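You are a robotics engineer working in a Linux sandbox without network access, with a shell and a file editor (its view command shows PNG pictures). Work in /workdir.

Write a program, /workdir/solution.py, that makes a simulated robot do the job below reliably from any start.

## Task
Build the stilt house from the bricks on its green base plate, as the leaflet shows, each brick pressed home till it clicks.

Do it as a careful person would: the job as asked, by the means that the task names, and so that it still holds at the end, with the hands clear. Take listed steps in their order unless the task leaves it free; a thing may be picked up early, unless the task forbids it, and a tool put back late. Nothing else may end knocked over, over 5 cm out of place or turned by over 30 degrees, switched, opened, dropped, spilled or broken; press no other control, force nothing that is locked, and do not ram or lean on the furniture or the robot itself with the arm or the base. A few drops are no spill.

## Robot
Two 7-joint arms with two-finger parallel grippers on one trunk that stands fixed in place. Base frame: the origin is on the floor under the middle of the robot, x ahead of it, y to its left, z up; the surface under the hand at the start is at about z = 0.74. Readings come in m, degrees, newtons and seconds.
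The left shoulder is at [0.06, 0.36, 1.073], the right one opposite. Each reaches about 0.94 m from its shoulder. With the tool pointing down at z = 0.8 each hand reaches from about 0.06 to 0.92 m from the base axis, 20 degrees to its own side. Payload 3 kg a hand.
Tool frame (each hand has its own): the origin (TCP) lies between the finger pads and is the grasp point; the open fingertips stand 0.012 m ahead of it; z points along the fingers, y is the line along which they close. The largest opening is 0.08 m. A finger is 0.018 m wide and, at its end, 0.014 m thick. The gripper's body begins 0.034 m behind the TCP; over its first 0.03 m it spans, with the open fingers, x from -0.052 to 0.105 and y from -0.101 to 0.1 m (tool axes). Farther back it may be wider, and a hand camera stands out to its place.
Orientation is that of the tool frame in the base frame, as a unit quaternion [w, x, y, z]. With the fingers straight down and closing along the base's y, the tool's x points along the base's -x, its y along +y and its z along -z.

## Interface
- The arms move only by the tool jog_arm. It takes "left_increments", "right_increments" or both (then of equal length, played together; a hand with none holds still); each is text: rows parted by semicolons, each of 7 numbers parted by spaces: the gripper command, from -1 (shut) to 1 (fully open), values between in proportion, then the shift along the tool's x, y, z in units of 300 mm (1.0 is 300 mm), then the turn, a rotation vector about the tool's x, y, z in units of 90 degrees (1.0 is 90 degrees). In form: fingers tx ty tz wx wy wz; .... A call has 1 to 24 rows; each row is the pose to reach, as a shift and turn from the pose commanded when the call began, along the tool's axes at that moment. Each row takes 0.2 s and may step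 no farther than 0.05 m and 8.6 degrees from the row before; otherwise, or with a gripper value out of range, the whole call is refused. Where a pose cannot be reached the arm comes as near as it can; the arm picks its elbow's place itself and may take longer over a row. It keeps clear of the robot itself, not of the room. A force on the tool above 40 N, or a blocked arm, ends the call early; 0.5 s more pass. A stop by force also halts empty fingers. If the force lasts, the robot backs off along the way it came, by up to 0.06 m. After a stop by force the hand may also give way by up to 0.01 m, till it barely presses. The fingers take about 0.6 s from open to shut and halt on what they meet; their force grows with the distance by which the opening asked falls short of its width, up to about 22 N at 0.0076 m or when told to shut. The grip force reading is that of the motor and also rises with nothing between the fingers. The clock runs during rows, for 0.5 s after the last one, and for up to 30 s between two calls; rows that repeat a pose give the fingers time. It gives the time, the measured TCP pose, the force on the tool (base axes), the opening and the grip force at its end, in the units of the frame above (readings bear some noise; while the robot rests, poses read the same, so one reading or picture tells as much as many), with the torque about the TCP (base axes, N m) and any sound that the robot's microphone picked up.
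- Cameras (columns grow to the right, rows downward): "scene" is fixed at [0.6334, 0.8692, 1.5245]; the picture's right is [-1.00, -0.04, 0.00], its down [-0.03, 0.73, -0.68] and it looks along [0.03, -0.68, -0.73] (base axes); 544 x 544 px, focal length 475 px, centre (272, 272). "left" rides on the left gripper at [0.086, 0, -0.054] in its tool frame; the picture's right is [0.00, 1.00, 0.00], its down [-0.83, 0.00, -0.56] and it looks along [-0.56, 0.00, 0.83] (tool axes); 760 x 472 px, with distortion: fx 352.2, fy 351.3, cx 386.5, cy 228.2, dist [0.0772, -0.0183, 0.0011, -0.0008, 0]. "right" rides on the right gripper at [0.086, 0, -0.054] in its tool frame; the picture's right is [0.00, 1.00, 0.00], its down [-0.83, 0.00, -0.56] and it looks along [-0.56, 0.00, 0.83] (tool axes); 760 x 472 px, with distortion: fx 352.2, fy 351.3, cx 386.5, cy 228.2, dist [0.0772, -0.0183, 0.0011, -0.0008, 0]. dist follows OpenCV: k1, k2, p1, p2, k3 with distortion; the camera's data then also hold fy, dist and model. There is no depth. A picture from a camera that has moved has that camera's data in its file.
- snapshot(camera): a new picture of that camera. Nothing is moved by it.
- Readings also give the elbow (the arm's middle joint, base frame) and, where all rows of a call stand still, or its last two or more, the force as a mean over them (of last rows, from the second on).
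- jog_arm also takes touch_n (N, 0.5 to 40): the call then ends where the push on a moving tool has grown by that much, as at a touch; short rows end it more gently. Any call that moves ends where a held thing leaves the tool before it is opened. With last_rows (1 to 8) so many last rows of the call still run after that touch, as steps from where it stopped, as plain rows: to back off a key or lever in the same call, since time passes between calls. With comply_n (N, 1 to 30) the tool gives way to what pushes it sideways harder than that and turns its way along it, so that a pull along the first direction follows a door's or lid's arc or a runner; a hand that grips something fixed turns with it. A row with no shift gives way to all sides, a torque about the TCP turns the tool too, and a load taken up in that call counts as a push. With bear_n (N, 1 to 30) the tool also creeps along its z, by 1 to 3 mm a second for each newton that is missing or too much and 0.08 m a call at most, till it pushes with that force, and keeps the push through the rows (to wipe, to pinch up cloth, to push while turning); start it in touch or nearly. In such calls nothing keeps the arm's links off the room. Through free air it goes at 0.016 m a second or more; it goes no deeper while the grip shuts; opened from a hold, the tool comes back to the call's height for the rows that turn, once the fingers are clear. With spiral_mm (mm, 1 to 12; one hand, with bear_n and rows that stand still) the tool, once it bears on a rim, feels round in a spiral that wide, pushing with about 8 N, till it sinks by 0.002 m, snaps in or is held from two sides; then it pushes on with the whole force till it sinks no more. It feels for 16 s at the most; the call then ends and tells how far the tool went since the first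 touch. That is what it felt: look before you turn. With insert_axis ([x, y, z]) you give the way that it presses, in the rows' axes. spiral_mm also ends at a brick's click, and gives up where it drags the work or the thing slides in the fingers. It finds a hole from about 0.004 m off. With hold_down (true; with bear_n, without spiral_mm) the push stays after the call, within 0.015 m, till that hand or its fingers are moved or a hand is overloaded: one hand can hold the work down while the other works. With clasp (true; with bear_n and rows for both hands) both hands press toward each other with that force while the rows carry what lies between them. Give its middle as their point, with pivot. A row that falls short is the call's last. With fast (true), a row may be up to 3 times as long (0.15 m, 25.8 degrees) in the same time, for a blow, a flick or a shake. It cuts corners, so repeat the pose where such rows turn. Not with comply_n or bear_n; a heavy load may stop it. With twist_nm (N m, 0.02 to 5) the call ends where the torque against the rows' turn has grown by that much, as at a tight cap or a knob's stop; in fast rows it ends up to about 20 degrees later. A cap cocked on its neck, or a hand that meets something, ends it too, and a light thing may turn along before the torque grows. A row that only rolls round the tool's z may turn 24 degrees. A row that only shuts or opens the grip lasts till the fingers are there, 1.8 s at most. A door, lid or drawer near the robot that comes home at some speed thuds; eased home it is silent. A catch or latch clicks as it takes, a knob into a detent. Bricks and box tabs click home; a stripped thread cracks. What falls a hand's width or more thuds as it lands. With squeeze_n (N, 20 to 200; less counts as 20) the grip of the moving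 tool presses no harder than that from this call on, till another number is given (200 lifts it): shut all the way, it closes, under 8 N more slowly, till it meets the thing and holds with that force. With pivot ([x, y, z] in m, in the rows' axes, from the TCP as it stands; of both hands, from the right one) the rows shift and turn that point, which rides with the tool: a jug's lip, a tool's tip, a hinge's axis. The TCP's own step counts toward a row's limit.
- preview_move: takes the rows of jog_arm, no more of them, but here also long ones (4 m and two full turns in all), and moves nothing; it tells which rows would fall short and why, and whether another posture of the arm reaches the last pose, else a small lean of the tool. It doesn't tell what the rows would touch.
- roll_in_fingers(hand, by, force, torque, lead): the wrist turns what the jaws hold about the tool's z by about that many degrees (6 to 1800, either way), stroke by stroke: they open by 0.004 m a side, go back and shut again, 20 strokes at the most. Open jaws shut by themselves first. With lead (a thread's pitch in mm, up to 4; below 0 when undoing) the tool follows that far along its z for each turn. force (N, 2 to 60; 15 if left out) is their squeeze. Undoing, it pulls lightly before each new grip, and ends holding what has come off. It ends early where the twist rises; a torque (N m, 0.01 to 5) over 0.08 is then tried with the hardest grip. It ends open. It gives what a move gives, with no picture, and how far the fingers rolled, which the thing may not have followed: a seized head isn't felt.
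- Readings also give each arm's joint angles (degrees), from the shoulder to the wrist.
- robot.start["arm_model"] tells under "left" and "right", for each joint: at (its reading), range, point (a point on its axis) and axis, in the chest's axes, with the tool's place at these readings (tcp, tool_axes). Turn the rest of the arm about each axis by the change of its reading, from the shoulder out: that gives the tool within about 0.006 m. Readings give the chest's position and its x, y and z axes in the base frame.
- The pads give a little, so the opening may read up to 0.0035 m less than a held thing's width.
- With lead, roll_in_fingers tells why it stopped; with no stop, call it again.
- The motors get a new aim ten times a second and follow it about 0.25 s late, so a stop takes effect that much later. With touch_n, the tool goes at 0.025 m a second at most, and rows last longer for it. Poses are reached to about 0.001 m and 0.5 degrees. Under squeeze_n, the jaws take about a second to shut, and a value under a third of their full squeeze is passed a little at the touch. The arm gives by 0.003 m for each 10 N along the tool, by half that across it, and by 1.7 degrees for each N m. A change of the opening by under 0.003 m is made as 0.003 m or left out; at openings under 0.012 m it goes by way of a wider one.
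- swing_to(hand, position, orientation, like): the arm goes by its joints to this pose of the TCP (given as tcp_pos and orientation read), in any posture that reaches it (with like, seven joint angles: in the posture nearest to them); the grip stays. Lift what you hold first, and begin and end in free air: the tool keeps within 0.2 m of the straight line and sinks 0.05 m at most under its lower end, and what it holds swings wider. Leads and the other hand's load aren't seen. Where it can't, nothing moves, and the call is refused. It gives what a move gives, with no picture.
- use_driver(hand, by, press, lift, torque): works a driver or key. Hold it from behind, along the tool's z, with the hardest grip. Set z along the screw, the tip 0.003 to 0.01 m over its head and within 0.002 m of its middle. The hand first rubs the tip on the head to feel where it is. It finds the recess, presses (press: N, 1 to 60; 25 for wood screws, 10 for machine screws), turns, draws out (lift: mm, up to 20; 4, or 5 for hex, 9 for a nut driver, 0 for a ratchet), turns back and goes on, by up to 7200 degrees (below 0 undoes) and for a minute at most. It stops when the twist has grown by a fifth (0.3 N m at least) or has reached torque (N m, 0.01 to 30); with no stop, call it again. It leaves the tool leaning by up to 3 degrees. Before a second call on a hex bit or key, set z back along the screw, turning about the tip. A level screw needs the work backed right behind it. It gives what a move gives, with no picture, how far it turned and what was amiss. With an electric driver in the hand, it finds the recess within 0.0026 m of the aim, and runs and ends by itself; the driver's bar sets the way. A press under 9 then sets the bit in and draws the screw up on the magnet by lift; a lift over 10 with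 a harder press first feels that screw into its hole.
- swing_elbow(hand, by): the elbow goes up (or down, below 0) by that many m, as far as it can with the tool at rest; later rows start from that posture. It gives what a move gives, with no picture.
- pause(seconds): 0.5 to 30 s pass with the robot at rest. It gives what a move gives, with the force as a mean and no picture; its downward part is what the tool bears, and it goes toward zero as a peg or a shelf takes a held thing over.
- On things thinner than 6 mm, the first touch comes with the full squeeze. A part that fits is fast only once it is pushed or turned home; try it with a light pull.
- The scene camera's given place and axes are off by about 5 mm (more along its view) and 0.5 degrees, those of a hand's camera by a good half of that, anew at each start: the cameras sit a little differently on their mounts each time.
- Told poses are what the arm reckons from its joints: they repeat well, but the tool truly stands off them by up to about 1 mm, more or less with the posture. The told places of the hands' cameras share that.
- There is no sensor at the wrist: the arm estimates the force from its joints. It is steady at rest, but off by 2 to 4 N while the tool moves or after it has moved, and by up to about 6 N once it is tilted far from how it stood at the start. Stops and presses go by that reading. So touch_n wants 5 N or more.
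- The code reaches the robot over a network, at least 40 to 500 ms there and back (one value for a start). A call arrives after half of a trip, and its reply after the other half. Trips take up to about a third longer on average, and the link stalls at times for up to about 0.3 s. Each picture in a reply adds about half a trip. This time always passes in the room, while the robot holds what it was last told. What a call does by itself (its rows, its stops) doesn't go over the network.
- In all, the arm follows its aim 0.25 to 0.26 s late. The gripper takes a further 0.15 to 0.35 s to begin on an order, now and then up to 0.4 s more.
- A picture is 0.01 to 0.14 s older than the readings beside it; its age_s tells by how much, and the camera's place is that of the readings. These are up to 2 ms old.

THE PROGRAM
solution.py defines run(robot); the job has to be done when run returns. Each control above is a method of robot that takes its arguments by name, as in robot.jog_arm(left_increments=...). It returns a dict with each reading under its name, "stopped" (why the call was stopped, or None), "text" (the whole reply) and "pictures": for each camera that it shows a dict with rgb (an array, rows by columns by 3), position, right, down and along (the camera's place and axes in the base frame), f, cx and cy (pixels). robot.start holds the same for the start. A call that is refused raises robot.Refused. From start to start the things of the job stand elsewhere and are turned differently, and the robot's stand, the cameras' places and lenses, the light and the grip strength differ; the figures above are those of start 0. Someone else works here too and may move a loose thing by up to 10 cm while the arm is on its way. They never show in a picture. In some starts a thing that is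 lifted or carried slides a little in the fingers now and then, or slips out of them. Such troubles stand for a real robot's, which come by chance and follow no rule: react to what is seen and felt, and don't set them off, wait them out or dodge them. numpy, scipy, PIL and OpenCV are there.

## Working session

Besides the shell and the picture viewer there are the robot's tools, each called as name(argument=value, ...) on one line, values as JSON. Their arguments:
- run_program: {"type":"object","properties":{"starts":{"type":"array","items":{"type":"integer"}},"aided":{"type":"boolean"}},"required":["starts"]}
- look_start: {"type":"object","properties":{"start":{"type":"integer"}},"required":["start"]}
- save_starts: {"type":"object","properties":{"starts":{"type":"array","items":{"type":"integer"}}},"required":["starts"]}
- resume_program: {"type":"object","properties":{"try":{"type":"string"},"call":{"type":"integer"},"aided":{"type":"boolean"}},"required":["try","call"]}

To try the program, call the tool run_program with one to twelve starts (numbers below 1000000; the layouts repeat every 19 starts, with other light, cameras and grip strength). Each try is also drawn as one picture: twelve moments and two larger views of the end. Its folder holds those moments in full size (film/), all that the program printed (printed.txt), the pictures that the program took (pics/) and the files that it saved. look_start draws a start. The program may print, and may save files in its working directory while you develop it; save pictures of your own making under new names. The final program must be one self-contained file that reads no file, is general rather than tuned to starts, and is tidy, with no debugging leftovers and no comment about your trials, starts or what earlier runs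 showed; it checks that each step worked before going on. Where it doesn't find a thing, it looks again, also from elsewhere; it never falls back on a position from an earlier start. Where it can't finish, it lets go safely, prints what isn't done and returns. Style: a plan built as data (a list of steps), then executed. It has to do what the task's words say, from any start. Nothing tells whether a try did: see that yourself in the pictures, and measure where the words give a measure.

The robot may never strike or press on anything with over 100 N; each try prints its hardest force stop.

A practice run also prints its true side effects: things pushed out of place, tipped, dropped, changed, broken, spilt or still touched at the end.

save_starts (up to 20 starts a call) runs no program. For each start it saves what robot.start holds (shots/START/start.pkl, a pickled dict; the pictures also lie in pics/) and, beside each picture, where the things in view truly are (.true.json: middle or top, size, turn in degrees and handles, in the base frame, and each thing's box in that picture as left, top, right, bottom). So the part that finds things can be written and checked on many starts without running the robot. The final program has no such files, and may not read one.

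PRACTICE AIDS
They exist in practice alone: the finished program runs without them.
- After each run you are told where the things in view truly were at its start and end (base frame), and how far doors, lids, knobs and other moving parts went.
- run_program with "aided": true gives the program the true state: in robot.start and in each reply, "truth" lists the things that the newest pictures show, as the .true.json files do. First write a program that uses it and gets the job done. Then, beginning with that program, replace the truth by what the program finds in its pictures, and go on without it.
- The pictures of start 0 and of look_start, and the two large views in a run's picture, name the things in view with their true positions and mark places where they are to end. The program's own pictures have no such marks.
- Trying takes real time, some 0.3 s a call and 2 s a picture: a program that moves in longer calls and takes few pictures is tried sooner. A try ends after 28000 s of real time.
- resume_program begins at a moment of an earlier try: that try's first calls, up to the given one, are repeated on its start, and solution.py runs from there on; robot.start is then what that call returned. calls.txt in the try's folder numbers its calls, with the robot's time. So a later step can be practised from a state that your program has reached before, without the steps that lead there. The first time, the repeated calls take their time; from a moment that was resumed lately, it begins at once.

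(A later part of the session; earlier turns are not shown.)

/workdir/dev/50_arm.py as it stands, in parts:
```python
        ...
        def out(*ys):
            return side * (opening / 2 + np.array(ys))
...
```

```bash
cd /workdir && ls -la . dev tmp runs | head -100 && cat dev/build.sh && cat dev/10_geom.py dev/20_parts.py
```

```text
.:
total 56
drwxr-xr-x  9 agent agent  4096 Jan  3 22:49 .
drwxr-xr-x 22 root  root   4096 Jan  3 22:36 ..
drwxr-xr-x  2 agent agent  4096 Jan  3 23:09 __pycache__
drwxr-xr-x  2 agent agent  4096 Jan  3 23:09 dev
drwxr-xr-x  2 agent agent  4096 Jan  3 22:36 pics
drwxr-xr-x  9 agent agent  4096 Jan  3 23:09 runs
drwxr-xr-x 22 agent agent  4096 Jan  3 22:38 shots
-rw-r--r--  1 agent agent 19511 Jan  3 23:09 solution.py
drwxr-xr-x  3 agent agent  4096 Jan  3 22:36 start0
drwxr-xr-x  2 agent agent  4096 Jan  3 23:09 tmp

dev:
total 56
drwxr-xr-x 2 agent agent 4096 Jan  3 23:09 .
drwxr-xr-x 9 agent agent 4096 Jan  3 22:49 ..
-rw-r--r-- 1 agent agent 1753 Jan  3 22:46 10_geom.py
-rw-r--r-- 1 agent agent 5074 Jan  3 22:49 20_parts.py
-rw-r--r-- 1 agent agent 7037 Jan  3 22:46 30_vision.py
-rw-r--r-- 1 agent agent 3599 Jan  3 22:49 50_arm.py
-rw-r--r-- 1 agent agent 1290 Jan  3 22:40 base0.py
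-rwxr-xr-x 1 agent agent  136 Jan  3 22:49 build.sh
-rw-r--r-- 1 agent agent  804 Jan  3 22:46 lib.py
-rw-r--r-- 1 agent agent  519 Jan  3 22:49 x_common.py
-rw-r--r-- 1 agent agent 3308 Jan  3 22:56 x_exp1.py
-rw-r--r-- 1 agent agent 1529 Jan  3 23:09 x_exp2.py

runs:
total 36
drwxr-xr-x 9 agent agent 4096 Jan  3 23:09 .
drwxr-xr-x 9 agent agent 4096 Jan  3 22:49 ..
drwxr-xr-x 4 agent agent 4096 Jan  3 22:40 002_start0
drwxr-xr-x 4 agent agent 4096 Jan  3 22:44 003_start0
drwxr-xr-x 4 agent agent 4096 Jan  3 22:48 004_start0
drwxr-xr-x 4 agent agent 4096 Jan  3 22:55 005_start0
drwxr-xr-x 4 agent agent 4096 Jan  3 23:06 006_start0
drwxr-xr-x 4 agent agent 4096 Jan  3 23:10 007_start12
drwxr-xr-x 4 agent agent 4096 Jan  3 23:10 007_start2

tmp:
total 28316
drwxr-xr-x 2 agent agent    4096 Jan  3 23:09 .
drwxr-xr-x 9 agent agent    4096 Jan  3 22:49 ..
-rw-r--r-- 1 agent agent     256 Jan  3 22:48 C0.npy
-rw-r--r-- 1 agent agent 1941906 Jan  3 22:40 leaf0.png
-rw-r--r-- 1 agent agent 1950740 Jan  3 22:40 leaf1.png
-rw-r--r-- 1 agent agent 1972475 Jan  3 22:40 leaf2.png
-rw-r--r-- 1 agent agent 1975332 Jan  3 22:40 leaf3.png
-rw-r--r-- 1 agent agent 1989812 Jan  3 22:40 leaf4.png
-rw-r--r-- 1 agent agent 1991841 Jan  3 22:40 leaf5.png
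-rw-r--r-- 1 agent agent 1992617 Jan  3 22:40 leaf6.png
-rw-r--r-- 1 agent agent 1820770 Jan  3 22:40 leaf7.png
-rw-r--r-- 1 agent agent 1873678 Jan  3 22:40 leaf8.png
-rw-r--r-- 1 agent agent 2263744 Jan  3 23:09 m.png
-rw-r--r-- 1 agent agent     327 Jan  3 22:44 mont.py
-rw-r--r-- 1 agent agent     857 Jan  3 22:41 reach.py
-rw-r--r-- 1 agent agent 2753950 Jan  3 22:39 scenes0.png
-rw-r--r-- 1 agent agent 2747563 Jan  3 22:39 scenes1.png
-rw-r--r-- 1 agent agent 2753776 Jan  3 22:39 scenes2.png
-rw-r--r-- 1 agent agent  891007 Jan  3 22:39 scenes3.png
-rw-r--r-- 1 agent agent     873 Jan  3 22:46 t1.py
-rw-r--r-- 1 agent agent    1957 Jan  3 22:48 t2.py
-rw-r--r-- 1 agent agent    1971 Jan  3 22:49 t3.py
-rw-r--r-- 1 agent agent    1616 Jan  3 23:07 t4.py
-rw-r--r-- 1 agent agent     688 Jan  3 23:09 t5.py
-rw-r--r-- 1 agent agent    1003 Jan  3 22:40 tri.py
#!/bin/bash
# usage: build.sh extra-files...
cd /workdir; cat dev/[1-8][0-9]_*.py "$@" > solution.py; python3 -m py_compile solution.py
"""Builds the stilt house of the leaflet on its green base plate.

The hand cameras find the plate and the bricks by colour and fit their edges
and stud holes.  Each brick is lined up with the house in one picture that
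shows both, set on the studs and pressed till it clicks.
"""
import itertools
from collections import namedtuple

import cv2
import numpy as np
from scipy.optimize import least_squares
from scipy.spatial import ConvexHull
from scipy.spatial.transform import Rotation


# ---------------------------------------------------------------- poses (4 x 4)

def shift(x=0.0, y=0.0, z=0.0):
    pose = np.eye(4)
    pose[:3, 3] = x, y, z
    return pose


def turn(x=0.0, y=0.0, z=0.0):
    """A rotation vector, in degrees, as a pose."""
    pose = np.eye(4)
    pose[:3, :3] = cv2.Rodrigues(np.radians([x, y, z]))[0]
    return pose


def from_vector(vector):
    return shift(*vector[:3]) @ turn(*vector[3:])


def to_vector(pose):
    return np.r_[pose[:3, 3], Rotation.from_matrix(pose[:3, :3]).as_rotvec(degrees=True)]


def inverse(pose):
    return np.linalg.inv(pose)


def apply(pose, points):
    return np.asarray(points) @ pose[:3, :3].T + pose[:3, 3]


def wrap(degrees, period=360.0):
    return (degrees + period / 2) % period - period / 2


def bearing(vector):
    return np.degrees(np.arctan2(vector[1], vector[0]))


def yaw_of(pose):
    return bearing(pose[:2, 0])


def lean_of(pose):
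    return np.degrees(np.arccos(np.clip(pose[2, 2], -1, 1)))


def level(x, y, z, yaw):
    return shift(x, y, z) @ turn(z=yaw)


def gap(a, b):
    """The horizontal distance between two poses."""
    return np.linalg.norm(a[:2, 3] - b[:2, 3])


def box(xs, ys, zs):
    return np.array(list(itertools.product(xs, ys, zs)), float)


# ---------------------------------------------------------------- the kit

PITCH = 0.016
PLAY = 0.0003
BRICK_HEIGHT = 0.0192
PLATE_HEIGHT = 0.0064
LIP_HEIGHT = 0.0069
STUD_HEIGHT = 0.0042
STUD_RADIUS = 0.0047
HOLE_RADIUS = 0.00285


class Solid:
    """A convex body, perhaps with hollow studs on top."""

    def __init__(self, corners, studs=()):
        self.corners = np.asarray(corners, float)
        self.studs = np.reshape(studs, (-1, 3))
        self.hull = ConvexHull(self.corners)
        self.faces = np.unique(self.hull.equations.round(7), axis=0)

    def hides(self, eye, points, slack=2e-4):
        """Which of the points it hides from the eye (all in its own frame)."""
        rays = eye - points
        height = points @ self.faces[:, :3].T + self.faces[:, 3] + slack
        climb = rays @ self.faces[:, :3].T
        cross = -height / np.where(np.abs(climb) < 1e-12, 1e-12, climb)
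        enter = np.where(climb < 0, cross, 0).max(1).clip(0)
        leave = np.where(climb >= 0, cross, 1).min(1).clip(None, 1)
        hidden = enter < leave
        if len(self.studs) and eye[2] > self.studs[0, 2]:
            top = self.studs[0, 2]
            low = np.flatnonzero(~hidden & (points[:, 2] < top - slack))
            for z in np.linspace(top - STUD_HEIGHT, top, 3):
                along = ((z - points[low, 2]) / rays[low, 2]).clip(0)
                at = points[low, :2] + rays[low, :2] * along[:, None]
                near = ((at[:, None] - self.studs[:, :2]) ** 2).sum(2).min(1)
                hidden[low] |= near < (STUD_RADIUS + slack) ** 2
        return hidden


class Part(Solid):
    """A kind of brick.  Its origin is the middle of its underside; a slope falls along x."""

    def __init__(self, name, colour, length, width=2, form="block", height=BRICK_HEIGHT):
        self.name, self.colour, self.form, self.height = name, colour, form, height
        self.half = np.array([length, width]) * PITCH / 2 - PLAY
        self.symmetry = 360 if form == "slope" else 90 if length == width else 180
        x, y = self.half
        columns = (np.arange(length) - (length - 1) / 2) * PITCH
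        rows = (np.arange(width) - (width - 1) / 2) * PITCH
        if form == "round":
            angles = np.linspace(0, 2 * np.pi, 40, endpoint=False)
            corners = [(x * np.cos(a), x * np.sin(a), z) for a in angles for z in (0, height)]
        elif form == "slope":
            side = [(-x, 0), (x, 0), (x, LIP_HEIGHT), (PITCH - x, height), (-x, height)]
            corners = [(u, v, z) for u, z in side for v in (-y, y)]
            columns = columns[:1]
        else:
            corners = box((-x, x), (-y, y), (0, height))
        super().__init__(corners, box(columns, rows, [height + STUD_HEIGHT]))
        self.edge_samples = self.sample_edges()
        angles = np.linspace(0, 2 * np.pi, 12 if len(self.studs) > 4 else 24, endpoint=False)
        ring = np.c_[np.cos(angles), np.sin(angles), 0 * angles]
        self.rims = (self.studs[:, None] + HOLE_RADIUS * ring).reshape(-1, 3)
        self.rim_tangents = np.tile(np.cross([0, 0, 1], ring), (len(self.studs), 1))

    def sample_edges(self, spacing=0.002):
        """Points along the edges, each with its tangent and the two faces that meet there."""
        samples = []
        for i, neighbours in enumerate(self.hull.neighbors):
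            for j in neighbours[neighbours > i]:
                one, other = self.hull.equations[[i, j], :3]
                if one @ other < 0.9999:
                    a, b = self.corners[np.intersect1d(*self.hull.simplices[[i, j]])]
                    length = np.linalg.norm(b - a)
                    count = max(1, int(length / spacing))
                    samples += [(a + (b - a) * (k + 0.5) / count, (b - a) / length, one, other)
                                for k in range(count)]
        return np.array(samples).transpose(1, 0, 2)

    def edges(self, eye):
        """The edge points that face the eye: points, tangents and which lie on a hole's rim."""
        points, tangents, one, other = self.edge_samples
        front = [((eye - points) * normal).sum(1) > 0 for normal in (one, other)]
        shown = (front[0] ^ front[1]) | (front[0] & ((one * other).sum(1) < 0.7))
        rims = len(self.rims) if eye[2] - self.rims[0, 2] > 0.15 * np.linalg.norm(eye) else 0
        return (np.r_[points[shown], self.rims[:rims]],
                np.r_[tangents[shown], self.rim_tangents[:rims]],
                np.arange(shown.sum() + rims) >= shown.sum())


PLATE = Part("green base plate", "green", 10, 10, height=PLATE_HEIGHT)
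STILT = Part("brown round brick", "brown", 2, form="round")
ORANGE = Part("orange two-by-six brick", "orange", 6)
YELLOW = Part("yellow two-by-six brick", "yellow", 6)
WHITE = Part("white two-by-six brick", "white", 6)
RIDGE = Part("brown two-by-six brick", "brown", 6)
SHORT_SLOPE = Part("red two-by-two sloped brick", "red", 2, form="slope")
LONG_SLOPE = Part("red two-by-three sloped brick", "red", 3, form="slope")
BRICKS = [STILT, ORANGE, YELLOW, WHITE, RIDGE, SHORT_SLOPE, LONG_SLOPE]
```

```bash
cd /workdir && cat dev/30_vision.py dev/50_arm.py
```

```text
# ---------------------------------------------------------------- pictures

Fit = namedtuple("Fit", "pose support count")


def sample(image, pixels):
    """Bilinear samples of an image at an array of pixels (rows, columns, 2)."""
    return cv2.remap(image, pixels.astype(np.float32), None, cv2.INTER_LINEAR,
                     borderMode=cv2.BORDER_REPLICATE)


class View:
    """A picture, the pose of its camera, and the solids known to stand in front of it."""

    def __init__(self, picture, correction=np.eye(4), blockers=()):
        self.rgb = np.asarray(picture["rgb"], np.uint8)
        self.smooth = cv2.GaussianBlur(self.rgb.astype(np.float32), (0, 0), 0.8)
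        self.told = shift(*picture["position"])
        axes = np.c_[picture["right"], picture["down"], picture["along"]]
        self.told[:3, :3] = Rotation.from_matrix(axes).as_matrix()
        self.pose = self.told @ correction
        self.focal = np.array([picture["f"], picture.get("fy", picture["f"])])
        self.centre = np.array([picture["cx"], picture["cy"]])
        self.dist = np.array(picture.get("dist", np.zeros(5)), float)
        self.size = np.array(self.rgb.shape[1::-1])
        self.blockers = list(blockers)

    def project(self, points):
        local = (points - self.pose[:3, 3]) @ self.pose[:3, :3]
        x, y = np.moveaxis(local[..., :2] / local[..., 2:].clip(1e-3), -1, 0)
        k1, k2, p1, p2, k3 = self.dist
        r2 = np.minimum(x * x + y * y, 2.5)
        gain = 1 + r2 * (k1 + r2 * (k2 + r2 * k3)) + np.clip(2 * (p1 * y + p2 * x), -0.1, 0.1)
        return np.stack([x * gain + p2 * r2, y * gain + p1 * r2], -1) * self.focal + self.centre

    def rays(self, pixels):
        flat = (np.reshape(pixels, (-1, 1, 2)) - self.centre) / self.focal
        flat = cv2.undistortPoints(flat, np.eye(3), self.dist)[:, 0]
        return np.c_[flat, np.ones(len(flat))] @ self.pose[:3, :3].T

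    def on_plane(self, pixels, z):
        rays, eye = self.rays(pixels), self.pose[:3, 3]
        return eye + rays * ((z - eye[2]) / rays[:, 2:].clip(None, -1e-3))

    def inside(self, pixels, margin=3):
        return ((pixels > margin) & (pixels < self.size - 1 - margin)).all(-1)

    def sees(self, points, solids=()):
        """Which points are in the picture and behind none of the placed solids."""
        seen = self.inside(self.project(points))
        for solid, pose in self.blockers + list(solids):
            if seen.any():
                back = inverse(pose)
                seen[seen] = ~solid.hides(apply(back, self.pose[:3, 3]), apply(back, points[seen]))
        return seen

    def edges(self, parts, pose, others=()):
        """The visible edge points of an assembly, in its own frame."""
        found = []
        for part, place in parts:
            points, tangents, rim = part.edges(apply(inverse(pose @ place), self.pose[:3, 3]))
            found.append((apply(place, points), tangents @ place[:3, :3].T, rim))
        points, tangents, rim = (np.concatenate(column) for column in zip(*found))
        solids = [(part, pose @ place) for part, place in parts] + list(others)
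        seen = self.sees(apply(pose, points), solids)
        return points[seen], tangents[seen], rim[seen]

    def trace(self, edges, pose):
        """Pixels of the edge points, with unit vectors along and across (out of a hole)."""
        pixels = self.project(apply(pose, edges[0]))
        along = self.project(apply(pose, edges[0] + 1e-4 * edges[1])) - pixels
        along /= np.linalg.norm(along, axis=1, keepdims=True) + 1e-12
        return pixels, along, np.c_[-along[:, 1], along[:, 0]]

    def contrast(self, inner, outer, rim):
        """Edge strength from 0 to 1; at a rim it counts only if the hole is the darker side."""
        step = (outer - inner) / np.sqrt((outer + inner).mean(-1, keepdims=True) / 2 + 20)
        size = np.where(rim, step.sum(-1).clip(0) / np.sqrt(2), np.linalg.norm(step, axis=-1))
        return size / (size + 1.0)

    def search(self, parts, pose, offsets, others=()):
        """The best of the given offsets (poses in the assembly's frame) by edge strength."""
        edges = self.edges(parts, pose, others)
        edges = [column[::len(column) // 700 * 4 + 1] for column in edges]
        if len(edges[0]) < 10:
            return pose
        across = self.trace(edges, pose)[2]
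        poses = pose @ np.asarray(offsets)
        pixels = self.project(edges[0] @ poses[:, :3, :3].transpose(0, 2, 1) + poses[:, None, :3, 3])
        strength = self.contrast(sample(self.smooth, pixels - 2 * across),
                                 sample(self.smooth, pixels + 2 * across), edges[2])
        return poses[(strength * self.inside(pixels)).sum(1).argmax()]

    def match(self, edges, pose, reach):
        """For each edge point, the best picture edge across it: pixel, normal, offset, strength."""
        pixels, along, across = self.trace(edges, pose)
        steps = np.arange(-2 * reach - 3, 2 * reach + 4) / 2
        line = pixels[:, None] + steps[:, None] * across[:, None]
        profile = sum(sample(self.smooth, line + k * along[:, None]) for k in (-1, 0, 1)) / 3
        strength = self.contrast(profile[:, :-4], profile[:, 4:], edges[2][:, None])
        before, middle, after = strength[:, :-2], strength[:, 1:-1], strength[:, 2:]
        steps = steps[3:-3]
        peaks = middle * (middle >= before) * (middle > after)
        best = np.arange(len(pixels)), (peaks * np.exp(-0.5 * (steps / reach) ** 2)).argmax(1)
        bend = np.minimum((before - 2 * middle + after)[best], -1e-9)
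        offset = steps[best[1]] + np.clip(0.25 * (before - after)[best] / bend, -0.5, 0.5)
        return pixels, across, offset, peaks[best]

    def fit(self, parts, pose, spread, others=(), start=None, reaches=(5, 4, 3, 2, 2, 2)):
        """Fits an assembly's pose to the edges.  `spread` is how far it may be from `pose`,
        in metres and degrees about its own axes."""
        spread = np.asarray(spread, float)
        change = np.zeros(6) if start is None else to_vector(inverse(pose) @ start)
        edges = self.edges(parts, pose @ from_vector(change), others)
        if len(edges[0]) < 20:
            return Fit(pose, 0.0, 0)
        nudges = np.diag([1e-5] * 3 + [1e-2] * 3)
        for reach in reaches:
            pixels, across, offset, strength = self.match(edges, pose @ from_vector(change), reach)
            moved = [self.project(apply(pose @ from_vector(change + n), edges[0])) for n in nudges]
            slope = ((np.array(moved) - pixels) * across).sum(2).T / nudges.sum(0)
            weight = 2 * strength ** 2 / (1 + (offset / (0.15 * reach ** 2)) ** 2)
            normal = slope.T @ (slope * weight[:, None]) + np.diag(spread ** -2)
            change += np.linalg.solve(normal, slope.T @ (weight * offset) - change / spread ** 2)
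        pose = pose @ from_vector(change)
        _, _, offset, strength = self.match(edges, pose, 3)
        return Fit(pose, np.mean((np.abs(offset) < 1.2) & (strength > 0.3)), len(offset))


# ---------------------------------------------------------------- the arms

DOWN = turn(y=180)
FULL_OPENING = 0.08
FINGERTIP = 0.012


def finger_solids(opening):
    """The fingers as they stand in the hand camera's way, in the tool's frame."""
    solids = []
    for side in (1, -1):
        def out(*ys):
            return side * (opening / 2 + np.array(ys))
        solids.append(Solid(box((-0.0102, 0.0102), out(-0.0005, 0.017), (-0.011, 0.013))))
        solids.append(Solid(np.r_[box((-0.011, 0.011), out(0.008, 0.018), [-0.003]),
                                  box((-0.014, 0.014), out(0.015, 0.038), [-0.04])]))
    return solids


class Arm:
    def __init__(self, robot, side):
        self.robot, self.side = robot, side
        self.outward = 1 if side == "left" else -1
        joints = robot.start["arm_model"][side]
        self.shoulder = np.add(robot.start["chest position"], joints["point"][0])
        self.correction = np.eye(4)
        self.asked_opening = FULL_OPENING
        self.read(robot.start)

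    def read(self, reply):
        w, x, y, z = reply[self.side + "_orientation"]
        self.pose = shift(*reply[self.side + "_tcp_pos"])
        self.pose[:3, :3] = Rotation.from_quat([x, y, z, w]).as_matrix()
        self.opening = reply[self.side + "_opening"]
        self.force = np.array(reply[self.side + "_force"])
        self.reply = reply

    def view(self, picture):
        fingers = [(solid, self.pose) for solid in finger_solids(self.opening)]
        return View(picture, self.correction, fingers)

    def look(self):
        self.read(self.robot.pause(seconds=0.5))
        return self.view(self.robot.snapshot(camera=self.side)["pictures"][self.side])

    def wrist(self, pose):
        """The hand's turn against the arm, in degrees from the middle of the wrist's range."""
        return wrap(bearing(pose[:2, 1]) - 90 - self.azimuth(pose) + 45 * self.outward)

    def azimuth(self, pose):
        return bearing(pose[:3, 3] - self.shoulder)

    def between(self, start, end, step):
        """Poses from start to end, turning the way round that the wrist allows."""
        swing = (self.wrist(end) + self.azimuth(end)) - (self.wrist(start) + self.azimuth(start))
        rest = to_vector(inverse(turn(z=swing) @ start) @ end)[3:]
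        way = end[:3, 3] - start[:3, 3]
        count = int(max(np.linalg.norm(way) / step, (abs(swing) + np.linalg.norm(rest)) / 7.5)) + 1
        poses = []
        for part in np.arange(1, count + 1) / count:
            poses.append(turn(z=swing * part) @ start @ turn(*rest * part))
            poses[-1][:3, 3] = start[:3, 3] + way * part
        return poses

    def jog(self, poses, **options):
        grip = 2 * self.asked_opening / FULL_OPENING - 1
        units = np.repeat([0.3, 90], 3)
        rows = [np.r_[grip, to_vector(inverse(self.pose) @ pose) / units] for pose in poses]
        text = "; ".join(" ".join(f"{value:.6f}" for value in row) for row in rows)
        self.read(self.robot.jog_arm(**{self.side + "_increments": text}, **options))
        return not self.reply["stopped"]

    def move(self, *waypoints, step=0.04, **options):
        """Goes through the waypoints; False if the robot stopped on the way."""
        poses = []
        for start, end in zip((self.pose,) + waypoints, waypoints):
            poses += self.between(start, end, step)
        calls = np.array_split(poses, (len(poses) + 22) // 23)
        return all(self.jog(call, **options) for call in calls)

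    def grip(self, opening):
        self.asked_opening = opening
        self.jog([self.pose] * 3)
```

```bash
cd /workdir && cat dev/lib.py dev/x_common.py dev/x_exp1.py
```

```text
import glob, pickle, json, sys, time
for f in sorted(glob.glob('/workdir/dev/[1-8][0-9]_*.py')): exec(compile(open(f).read(), f, 'exec'))
np.set_printoptions(precision=3, suppress=True, linewidth=200)
KIND={p.name:p for p in BRICKS+[PLATE]}
def true_pose(t): return level(t['centre'][0],t['centre'][1],t['foot_top_z'][0],t['yaw'])
def mm(v): return np.r_[v[:3]*1000,v[3:]].round(2)
def draw(view, items, scale=2, gain=1.5, others=()):
    im=cv2.resize(np.clip(view.rgb[...,::-1]*gain,0,255).astype(np.uint8),None,fx=scale,fy=scale,interpolation=cv2.INTER_CUBIC)
    for parts,pose in items:
        e=view.edges(parts,pose,others)
        for p in view.project(apply(pose,e[0])):
            cv2.circle(im,tuple(np.round(((p+.5)*scale-.5)*16).astype(int)),12,(255,255,0),-1,cv2.LINE_AA,4)
    return im
import pickle, time
np.set_printoptions(precision=3, suppress=True, linewidth=200)
KIND={p.name:p for p in BRICKS+[PLATE]}
I4=np.eye(4)
def true_pose(t): return level(t['centre'][0],t['centre'][1],t['foot_top_z'][0],t['yaw'])
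def mm(v): return np.r_[v[:3]*1000,v[3:]].round(2)
def extra(r):
    known = ('time_s','left_','right_','chest','left joints','right joints')
    return [l for l in r['text'].split('\n') if not l.startswith(known)]
GRID=[shift(x,y) for x in np.arange(-6,7)*.001 for y in np.arange(-6,7)*.001]
def run(robot):
    T=robot.start['truth']; L=Arm(robot,'left'); L.correction=from_vector([.00235,-.00025,-.00029,-.43,.08,.24])
    P=true_pose(T[0]); house=[(PLATE,I4)]
    def err(goal): return mm(np.r_[L.pose[:3,3]-goal[:3,3], to_vector(L.pose@inverse(goal))[3:]])
    jobs=[(3,level(-.032,.032,PLATE_HEIGHT,0),90,[(2.5,0),(0,2),(-1.5,0),(0,-1.5),(1,0),(0,1),(-.7,0),(0,0)],0),
          (2,level(.032,.032,PLATE_HEIGHT,0),90,[(0,0)],1),
          (12,level(0,.032,PLATE_HEIGHT+BRICK_HEIGHT,0),0,[(2,0),(0,2),(-1.5,0),(0,-1.5),(1,0),(0,1),(0,0)],0),
          (11,level(0,.032,PLATE_HEIGHT+2*BRICK_HEIGHT,0),0,[(0,0)],2),
          (13,level(.024,.032,PLATE_HEIGHT+3*BRICK_HEIGHT,0),0,[(0,0)],0)]
    for idx,slot,gy,offs,mode in jobs:
        k=KIND[T[idx]['name']]; one=[(k,I4)]
        G=level(0,0,.018,gy)@DOWN
        for attempt in range(4):
            B=true_pose(robot.snapshot(camera='left')['truth'][idx])
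            L.asked_opening=.05
            L.move(shift(z=.08)@L.pose,shift(z=.12)@B@G,shift(z=.03)@B@G)
            v=L.look(); f=v.fit(one,B,[.005,.005,.0003,.1,.1,3],start=v.search(one,B,GRID)); print(k.name,mm(to_vector(inverse(B)@f.pose)),f.support); B=f.pose
            if f.support<.7: continue
            L.move(B@G); L.grip(0); H=inverse(L.pose)@B; print('grip',L.opening,mm(to_vector(G@H)))
            goal=P@slot@inverse(H)
            if L.move(shift(z=.1)@L.pose,shift(z=.04)@goal,shift(z=.010)@goal): break
            print(extra(L.reply),L.opening)
        def measure(tag):
            nonlocal P,H
            v=L.look(); b=L.pose@H
            fb=v.fit(one,b,[.002,.002,.0003,1,1,2],start=v.search(one,b,GRID))
            fh=v.fit(house,P,[.005,.005,.001,.3,.3,3],[(k,fb.pose)],start=v.search(house,P,GRID,[(k,fb.pose)]))
            H=inverse(L.pose)@fb.pose
            print(' ',tag,'inhand',mm(to_vector(G@H)),round(fb.support,2),'dP',mm(to_vector(inverse(P)@fh.pose)),round(fh.support,2),'REL',mm(to_vector(inverse(fh.pose@slot)@fb.pose)),'F',L.force)
            P=fh.pose
        for dx,dy in offs:
            measure('hover')
            goal=P@slot@shift(dx/1000,dy/1000)@inverse(H); over=shift(z=.0055)@goal
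            L.move(over,step=.002)
            for i in range(6):
                if gap(L.pose,over)<.0003: break
                L.jog([L.pose@from_vector(.6*to_vector(inverse(L.pose)@over))]*2)
            e0=err(goal)
            L.move(shift(z=.001-e0[2]/1000)@L.pose,step=.001)
            print('off',dx,dy,i,e0,err(goal),extra(L.reply)); measure('down')
            if (dx,dy)!=(0,0): L.move(shift(z=.009)@L.pose)
        if mode==0:
            for i in range(9):
                L.jog([shift(z=-.0015)@L.pose]*3); print('  press',err(goal),L.force,L.reply['left_wrist_torque'],extra(L.reply))
                if L.force[2]>30: break
        elif mode==1:
            L.jog([L.pose]*10,bear_n=25); print('  bear',err(goal),L.force,extra(L.reply))
        else:
            L.jog([L.pose]*2,bear_n=30,spiral_mm=2); print('  spiral',err(goal),L.force,extra(L.reply),L.reply['time_s'])
        measure('pressed')
        L.move(shift(z=L.force[2]*.0003)@L.pose); print('  relax',err(goal),L.force)
        L.grip(.042); L.move(shift(z=.04)@L.pose)
        print([t for t in robot.snapshot(camera='left')['truth'] if t['centre'][2]>.765])
```

```bash
cd /workdir && cat dev/x_exp2.py; cat tmp/t2.py; cat tmp/reach.py; cat tmp/mont.py; python3 -c "
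import pickle,cv2,numpy as np
o=pickle.load(open('runs/007_start2/out.pkl','rb')); o2=pickle.load(open('runs/007_start12/out.pkl','rb'))
print(o.keys(), o['hand'][1])
a=np.vstack([o['hand'][0]['rgb'],o2['hand'][0]['rgb']])
cv2.imwrite('tmp/m.png',cv2.resize(a[...,::-1],None,fx=1.5,fy=1.5))
s=pickle.load(open('shots/0/start.pkl','rb')); print(s.keys()); print(s['arm_model']['left'])
"
```

```text
def run(robot):
    T=robot.start['truth']; L=Arm(robot,'left'); R=Arm(robot,'right'); t0=time.time()
    P=true_pose(T[0]); z0=P[2,3]
    out={}
    L.move(level(.55,.15,1.05,90)@DOWN)
    cam=level(.55,-.17,1.09,90)@turn(y=-56)@DOWN
    R.move(cam@shift(-.086,0,.054)); print(R.pose[:3,3],R.reply['right_joint angles'],extra(R.reply))
    out['hand']=(robot.snapshot(camera='right')['pictures']['right'],L.pose)
    R.move(level(.48,-.44,1.0,0)@DOWN)
    def drag(A,idx,local,d,pitch):
        B=true_pose(robot.snapshot(camera='left')['truth'][idx]); p=apply(B,local)
        A.asked_opening=0
        G=level(*p,yaw_of(P)+90)@turn(y=-pitch)@DOWN@shift(-.009,0,-.012)
        A.move(shift(z=.05)@G); A.move(shift(z=.006)@G); print('over',mm(to_vector(inverse(G)@A.pose)),A.reply[A.side+'_joint angles'],A.force,extra(A.reply))
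        A.move(shift(z=-.006)@G,touch_n=6); print('touch',(A.pose[:3,3]-G[:3,3])*1000,A.force,A.reply['stopped'])
        if A.reply['stopped']: A.move(shift(z=-.003)@A.pose); print('press',(A.pose[:3,3]-G[:3,3])*1000,A.force)
        for k in range(2):
            A.move(shift(*P[:3,:3]@[0,-d/2,0])@A.pose,step=.008); print('drag',(A.pose[:3,3]-G[:3,3])*1000,A.force,extra(A.reply))
        A.move(shift(z=.08)@A.pose); print(B[:3,3],yaw_of(B),robot.snapshot(camera='left')['truth'][idx])
    drag(L,7,[0,0,.0234],.025,35)
    drag(L,5,[0,0,.0234],.025,30)
    L.move(level(.48,.44,1.0,0)@DOWN)
    drag(R,0,[0,-.064,.0106],.07,20)
    pickle.dump(out,open('out.pkl','wb')); print(t0,time.time())
exec(open('/workdir/dev/lib.py').read())
o=pickle.load(open('runs/004_start0/out.pkl','rb'))
grid=[shift(x,y) for x in np.arange(-6,7)*.001 for y in np.arange(-6,7)*.001]
I=np.eye(4)
def tool(n):
    T=shift(*o[n][1]);T[:3,:3]=o[n][2];return T
def fingers(T,op):
    out=[]
    for s in (1,-1):
        out.append((Solid(box((-.011,.011),s*(op/2+np.array([-.0005,.017])),(-.012,.0135))),T))
        out.append((Solid(np.r_[box((-.012,.012),s*(op/2+np.array([.008,.018])),[-.003]),box((-.016,.016),s*(op/2+np.array([.015,.04])),[-.04])]),T))
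    return out
P=true_pose(o['pl0'][3][0]);parts=[(PLATE,I)]
obs=[]
for k in range(11):
    n=f'pl{k}';v=View(o[n][0],I,fingers(tool(n),o[n][4]))
    f=v.fit(parts,P,[.01,.01,.01,3,3,3],start=v.search(parts,P,grid));f=v.fit(parts,f.pose,[.01,.01,.01,3,3,3])
    print(n,mm(to_vector(inverse(P)@f.pose)),round(f.support,2),f.count, mm(to_vector(inverse(tool(n))@v.told)))
    obs.append((v.told,inverse(v.pose)@f.pose))
def solve(obs):
    def res(x): return np.concatenate([to_vector(inverse(P@from_vector(x[6:]))@A@from_vector(x[:6])@B)/[.0003,.0003,.0003,.1,.1,.1] for A,B in obs]+[x[:6]/[.003,.003,.003,.4,.4,.4]])
    r=least_squares(res,np.zeros(12),x_scale=([.001]*3+[.3]*3)*2);return r
r=solve(obs);print(mm(r.x[:6]),mm(r.x[6:]));print(r.fun[:-6].reshape(-1,6)*[.3,.3,.3,.1,.1,.1])
C=from_vector(r.x[:6]);np.save('tmp/C0.npy',C);print((P@from_vector(r.x[6:]))[:3,3])
for sub in ([0,1,7],[0,1,3,7],[1,3,7,10],[2,4,8]): r=solve([obs[i] for i in sub]);print(sub,mm(r.x[:6]),mm(r.x[6:]))
# finger mask
ims=[]
for n in ('pl9','b14_0'):
    v=View(o[n][0],C,fingers(tool(n),o[n][4]))
    px=np.stack(np.meshgrid(np.arange(0,760,4),np.arange(250,472,4)),-1).reshape(-1,2).astype(float)
    seen=v.sees(v.pose[:3,3]+v.rays(px)*.3)
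    im=v.rgb[...,::-1].copy()
    for p in px[~seen].astype(int): im[p[1],p[0]]=(0,0,255)
    ims.append(im[250:])
cv2.imwrite('tmp/m.png',cv2.resize(np.vstack(ims),None,fx=1.6,fy=1.6))
import pickle, json, numpy as np
SL=np.array([0.06,0.36]);SR=np.array([0.06,-0.36])
short={'brown round brick':'rd','orange two-by-six brick':'or','yellow two-by-six brick':'ye','white two-by-six brick':'wh','red two-by-two sloped brick':'s2','red two-by-three sloped brick':'s3','green base plate':'PL'}
for i in range(19):
    T=json.load(open(f'shots/{i}/pics/000_scene.true.json'))['things']
    p=T[0];a=np.radians(p['yaw']);R=np.array([[np.cos(a),-np.sin(a)],[np.sin(a),np.cos(a)]])
    c=np.array(p['centre'][:2])
    far=[max(np.linalg.norm(c+R@np.array([u,v])-S) for u in(-.032,.032) for v in (-.032,.032)) for S in (SL,SR)]
    s=f'{i:2d} house L{far[0]:.3f} R{far[1]:.3f} | '
    for t in T[1:]:
        q=np.array(t['centre'][:2]);s+=f"{short.get(t['name'],t['name'])}{np.linalg.norm(q-SL)*100:.0f}/{np.linalg.norm(q-SR)*100:.0f} "
    print(s)
import pickle,cv2,numpy as np,sys
o=pickle.load(open(sys.argv[1],'rb'))
ims=[]
for n in sys.argv[2:]:
    im=o[n][0]['rgb'][...,::-1].copy(); cv2.putText(im,n,(5,20),0,.7,(0,255,255),2); ims.append(im)
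if len(ims)%2: ims.append(ims[0]*0)
cv2.imwrite('tmp/m.png',np.vstack([np.hstack(ims[i:i+2]) for i in range(0,len(ims),2)]))
dict_keys(['hand']) [[ 0.00141642 -0.99999001  0.00423926  0.5499    ]
 [-0.999998   -0.00141042  0.00141642  0.1496    ]
 [-0.00141042 -0.00424126 -0.99999001  1.0505    ]
 [ 0.          0.          0.          1.        ]]
dict_keys(['stopped', 'text', 'time_s', 'left_tcp_pos', 'left_orientation', 'left_force', 'left_wrist_torque', 'left_opening', 'left_finger_force', 'left_joint angles', 'left_elbow', 'right_tcp_pos', 'right_orientation', 'right_force', 'right_wrist_torque', 'right_opening', 'right_finger_force', 'right_joint angles', 'right_elbow', 'chest position', 'chest axes', 'pictures', 'arm_model'])
{'at': [4.24, 0.92, -0.38, 127.17, 0.06, 51.87, 3.8], 'range': [[-164.0, 164.0], [-99.0, 99.0], [-164.0, 164.0], [6.0, 174.0], [-164.0, 164.0], [-33.0, 179.0], [-209.0, 119.0]], 'point': [[0.06, 0.36, 0.0], [0.06, 0.36, 0.0], [0.0651, 0.3596, 0.316], [0.1474, 0.3541, 0.3146], [0.4997, 0.3303, 0.1427], [0.4997, 0.3303, 0.1427], [0.5875, 0.3244, 0.0357]], 'axis': [[0.0, 0.0, -1.0], [0.0739, 0.9973, 0.0], [-0.016, 0.0012, -0.9999], [0.0674, 0.9977, 0.0001], [-0.7852, 0.0529, 0.6169], [0.0667, 0.9978, -0.0007], [-0.0006, 0.0007, 1.0]], 'slides': [False, False, False, False, False, False, False], 'tcp': [0.5876, 0.3243, -0.0643], 'tool_axes': [[-1.0, 0.0005, -0.0006], [0.0005, 1.0, -0.0007], [0.0006, -0.0007, -1.0]]}
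```

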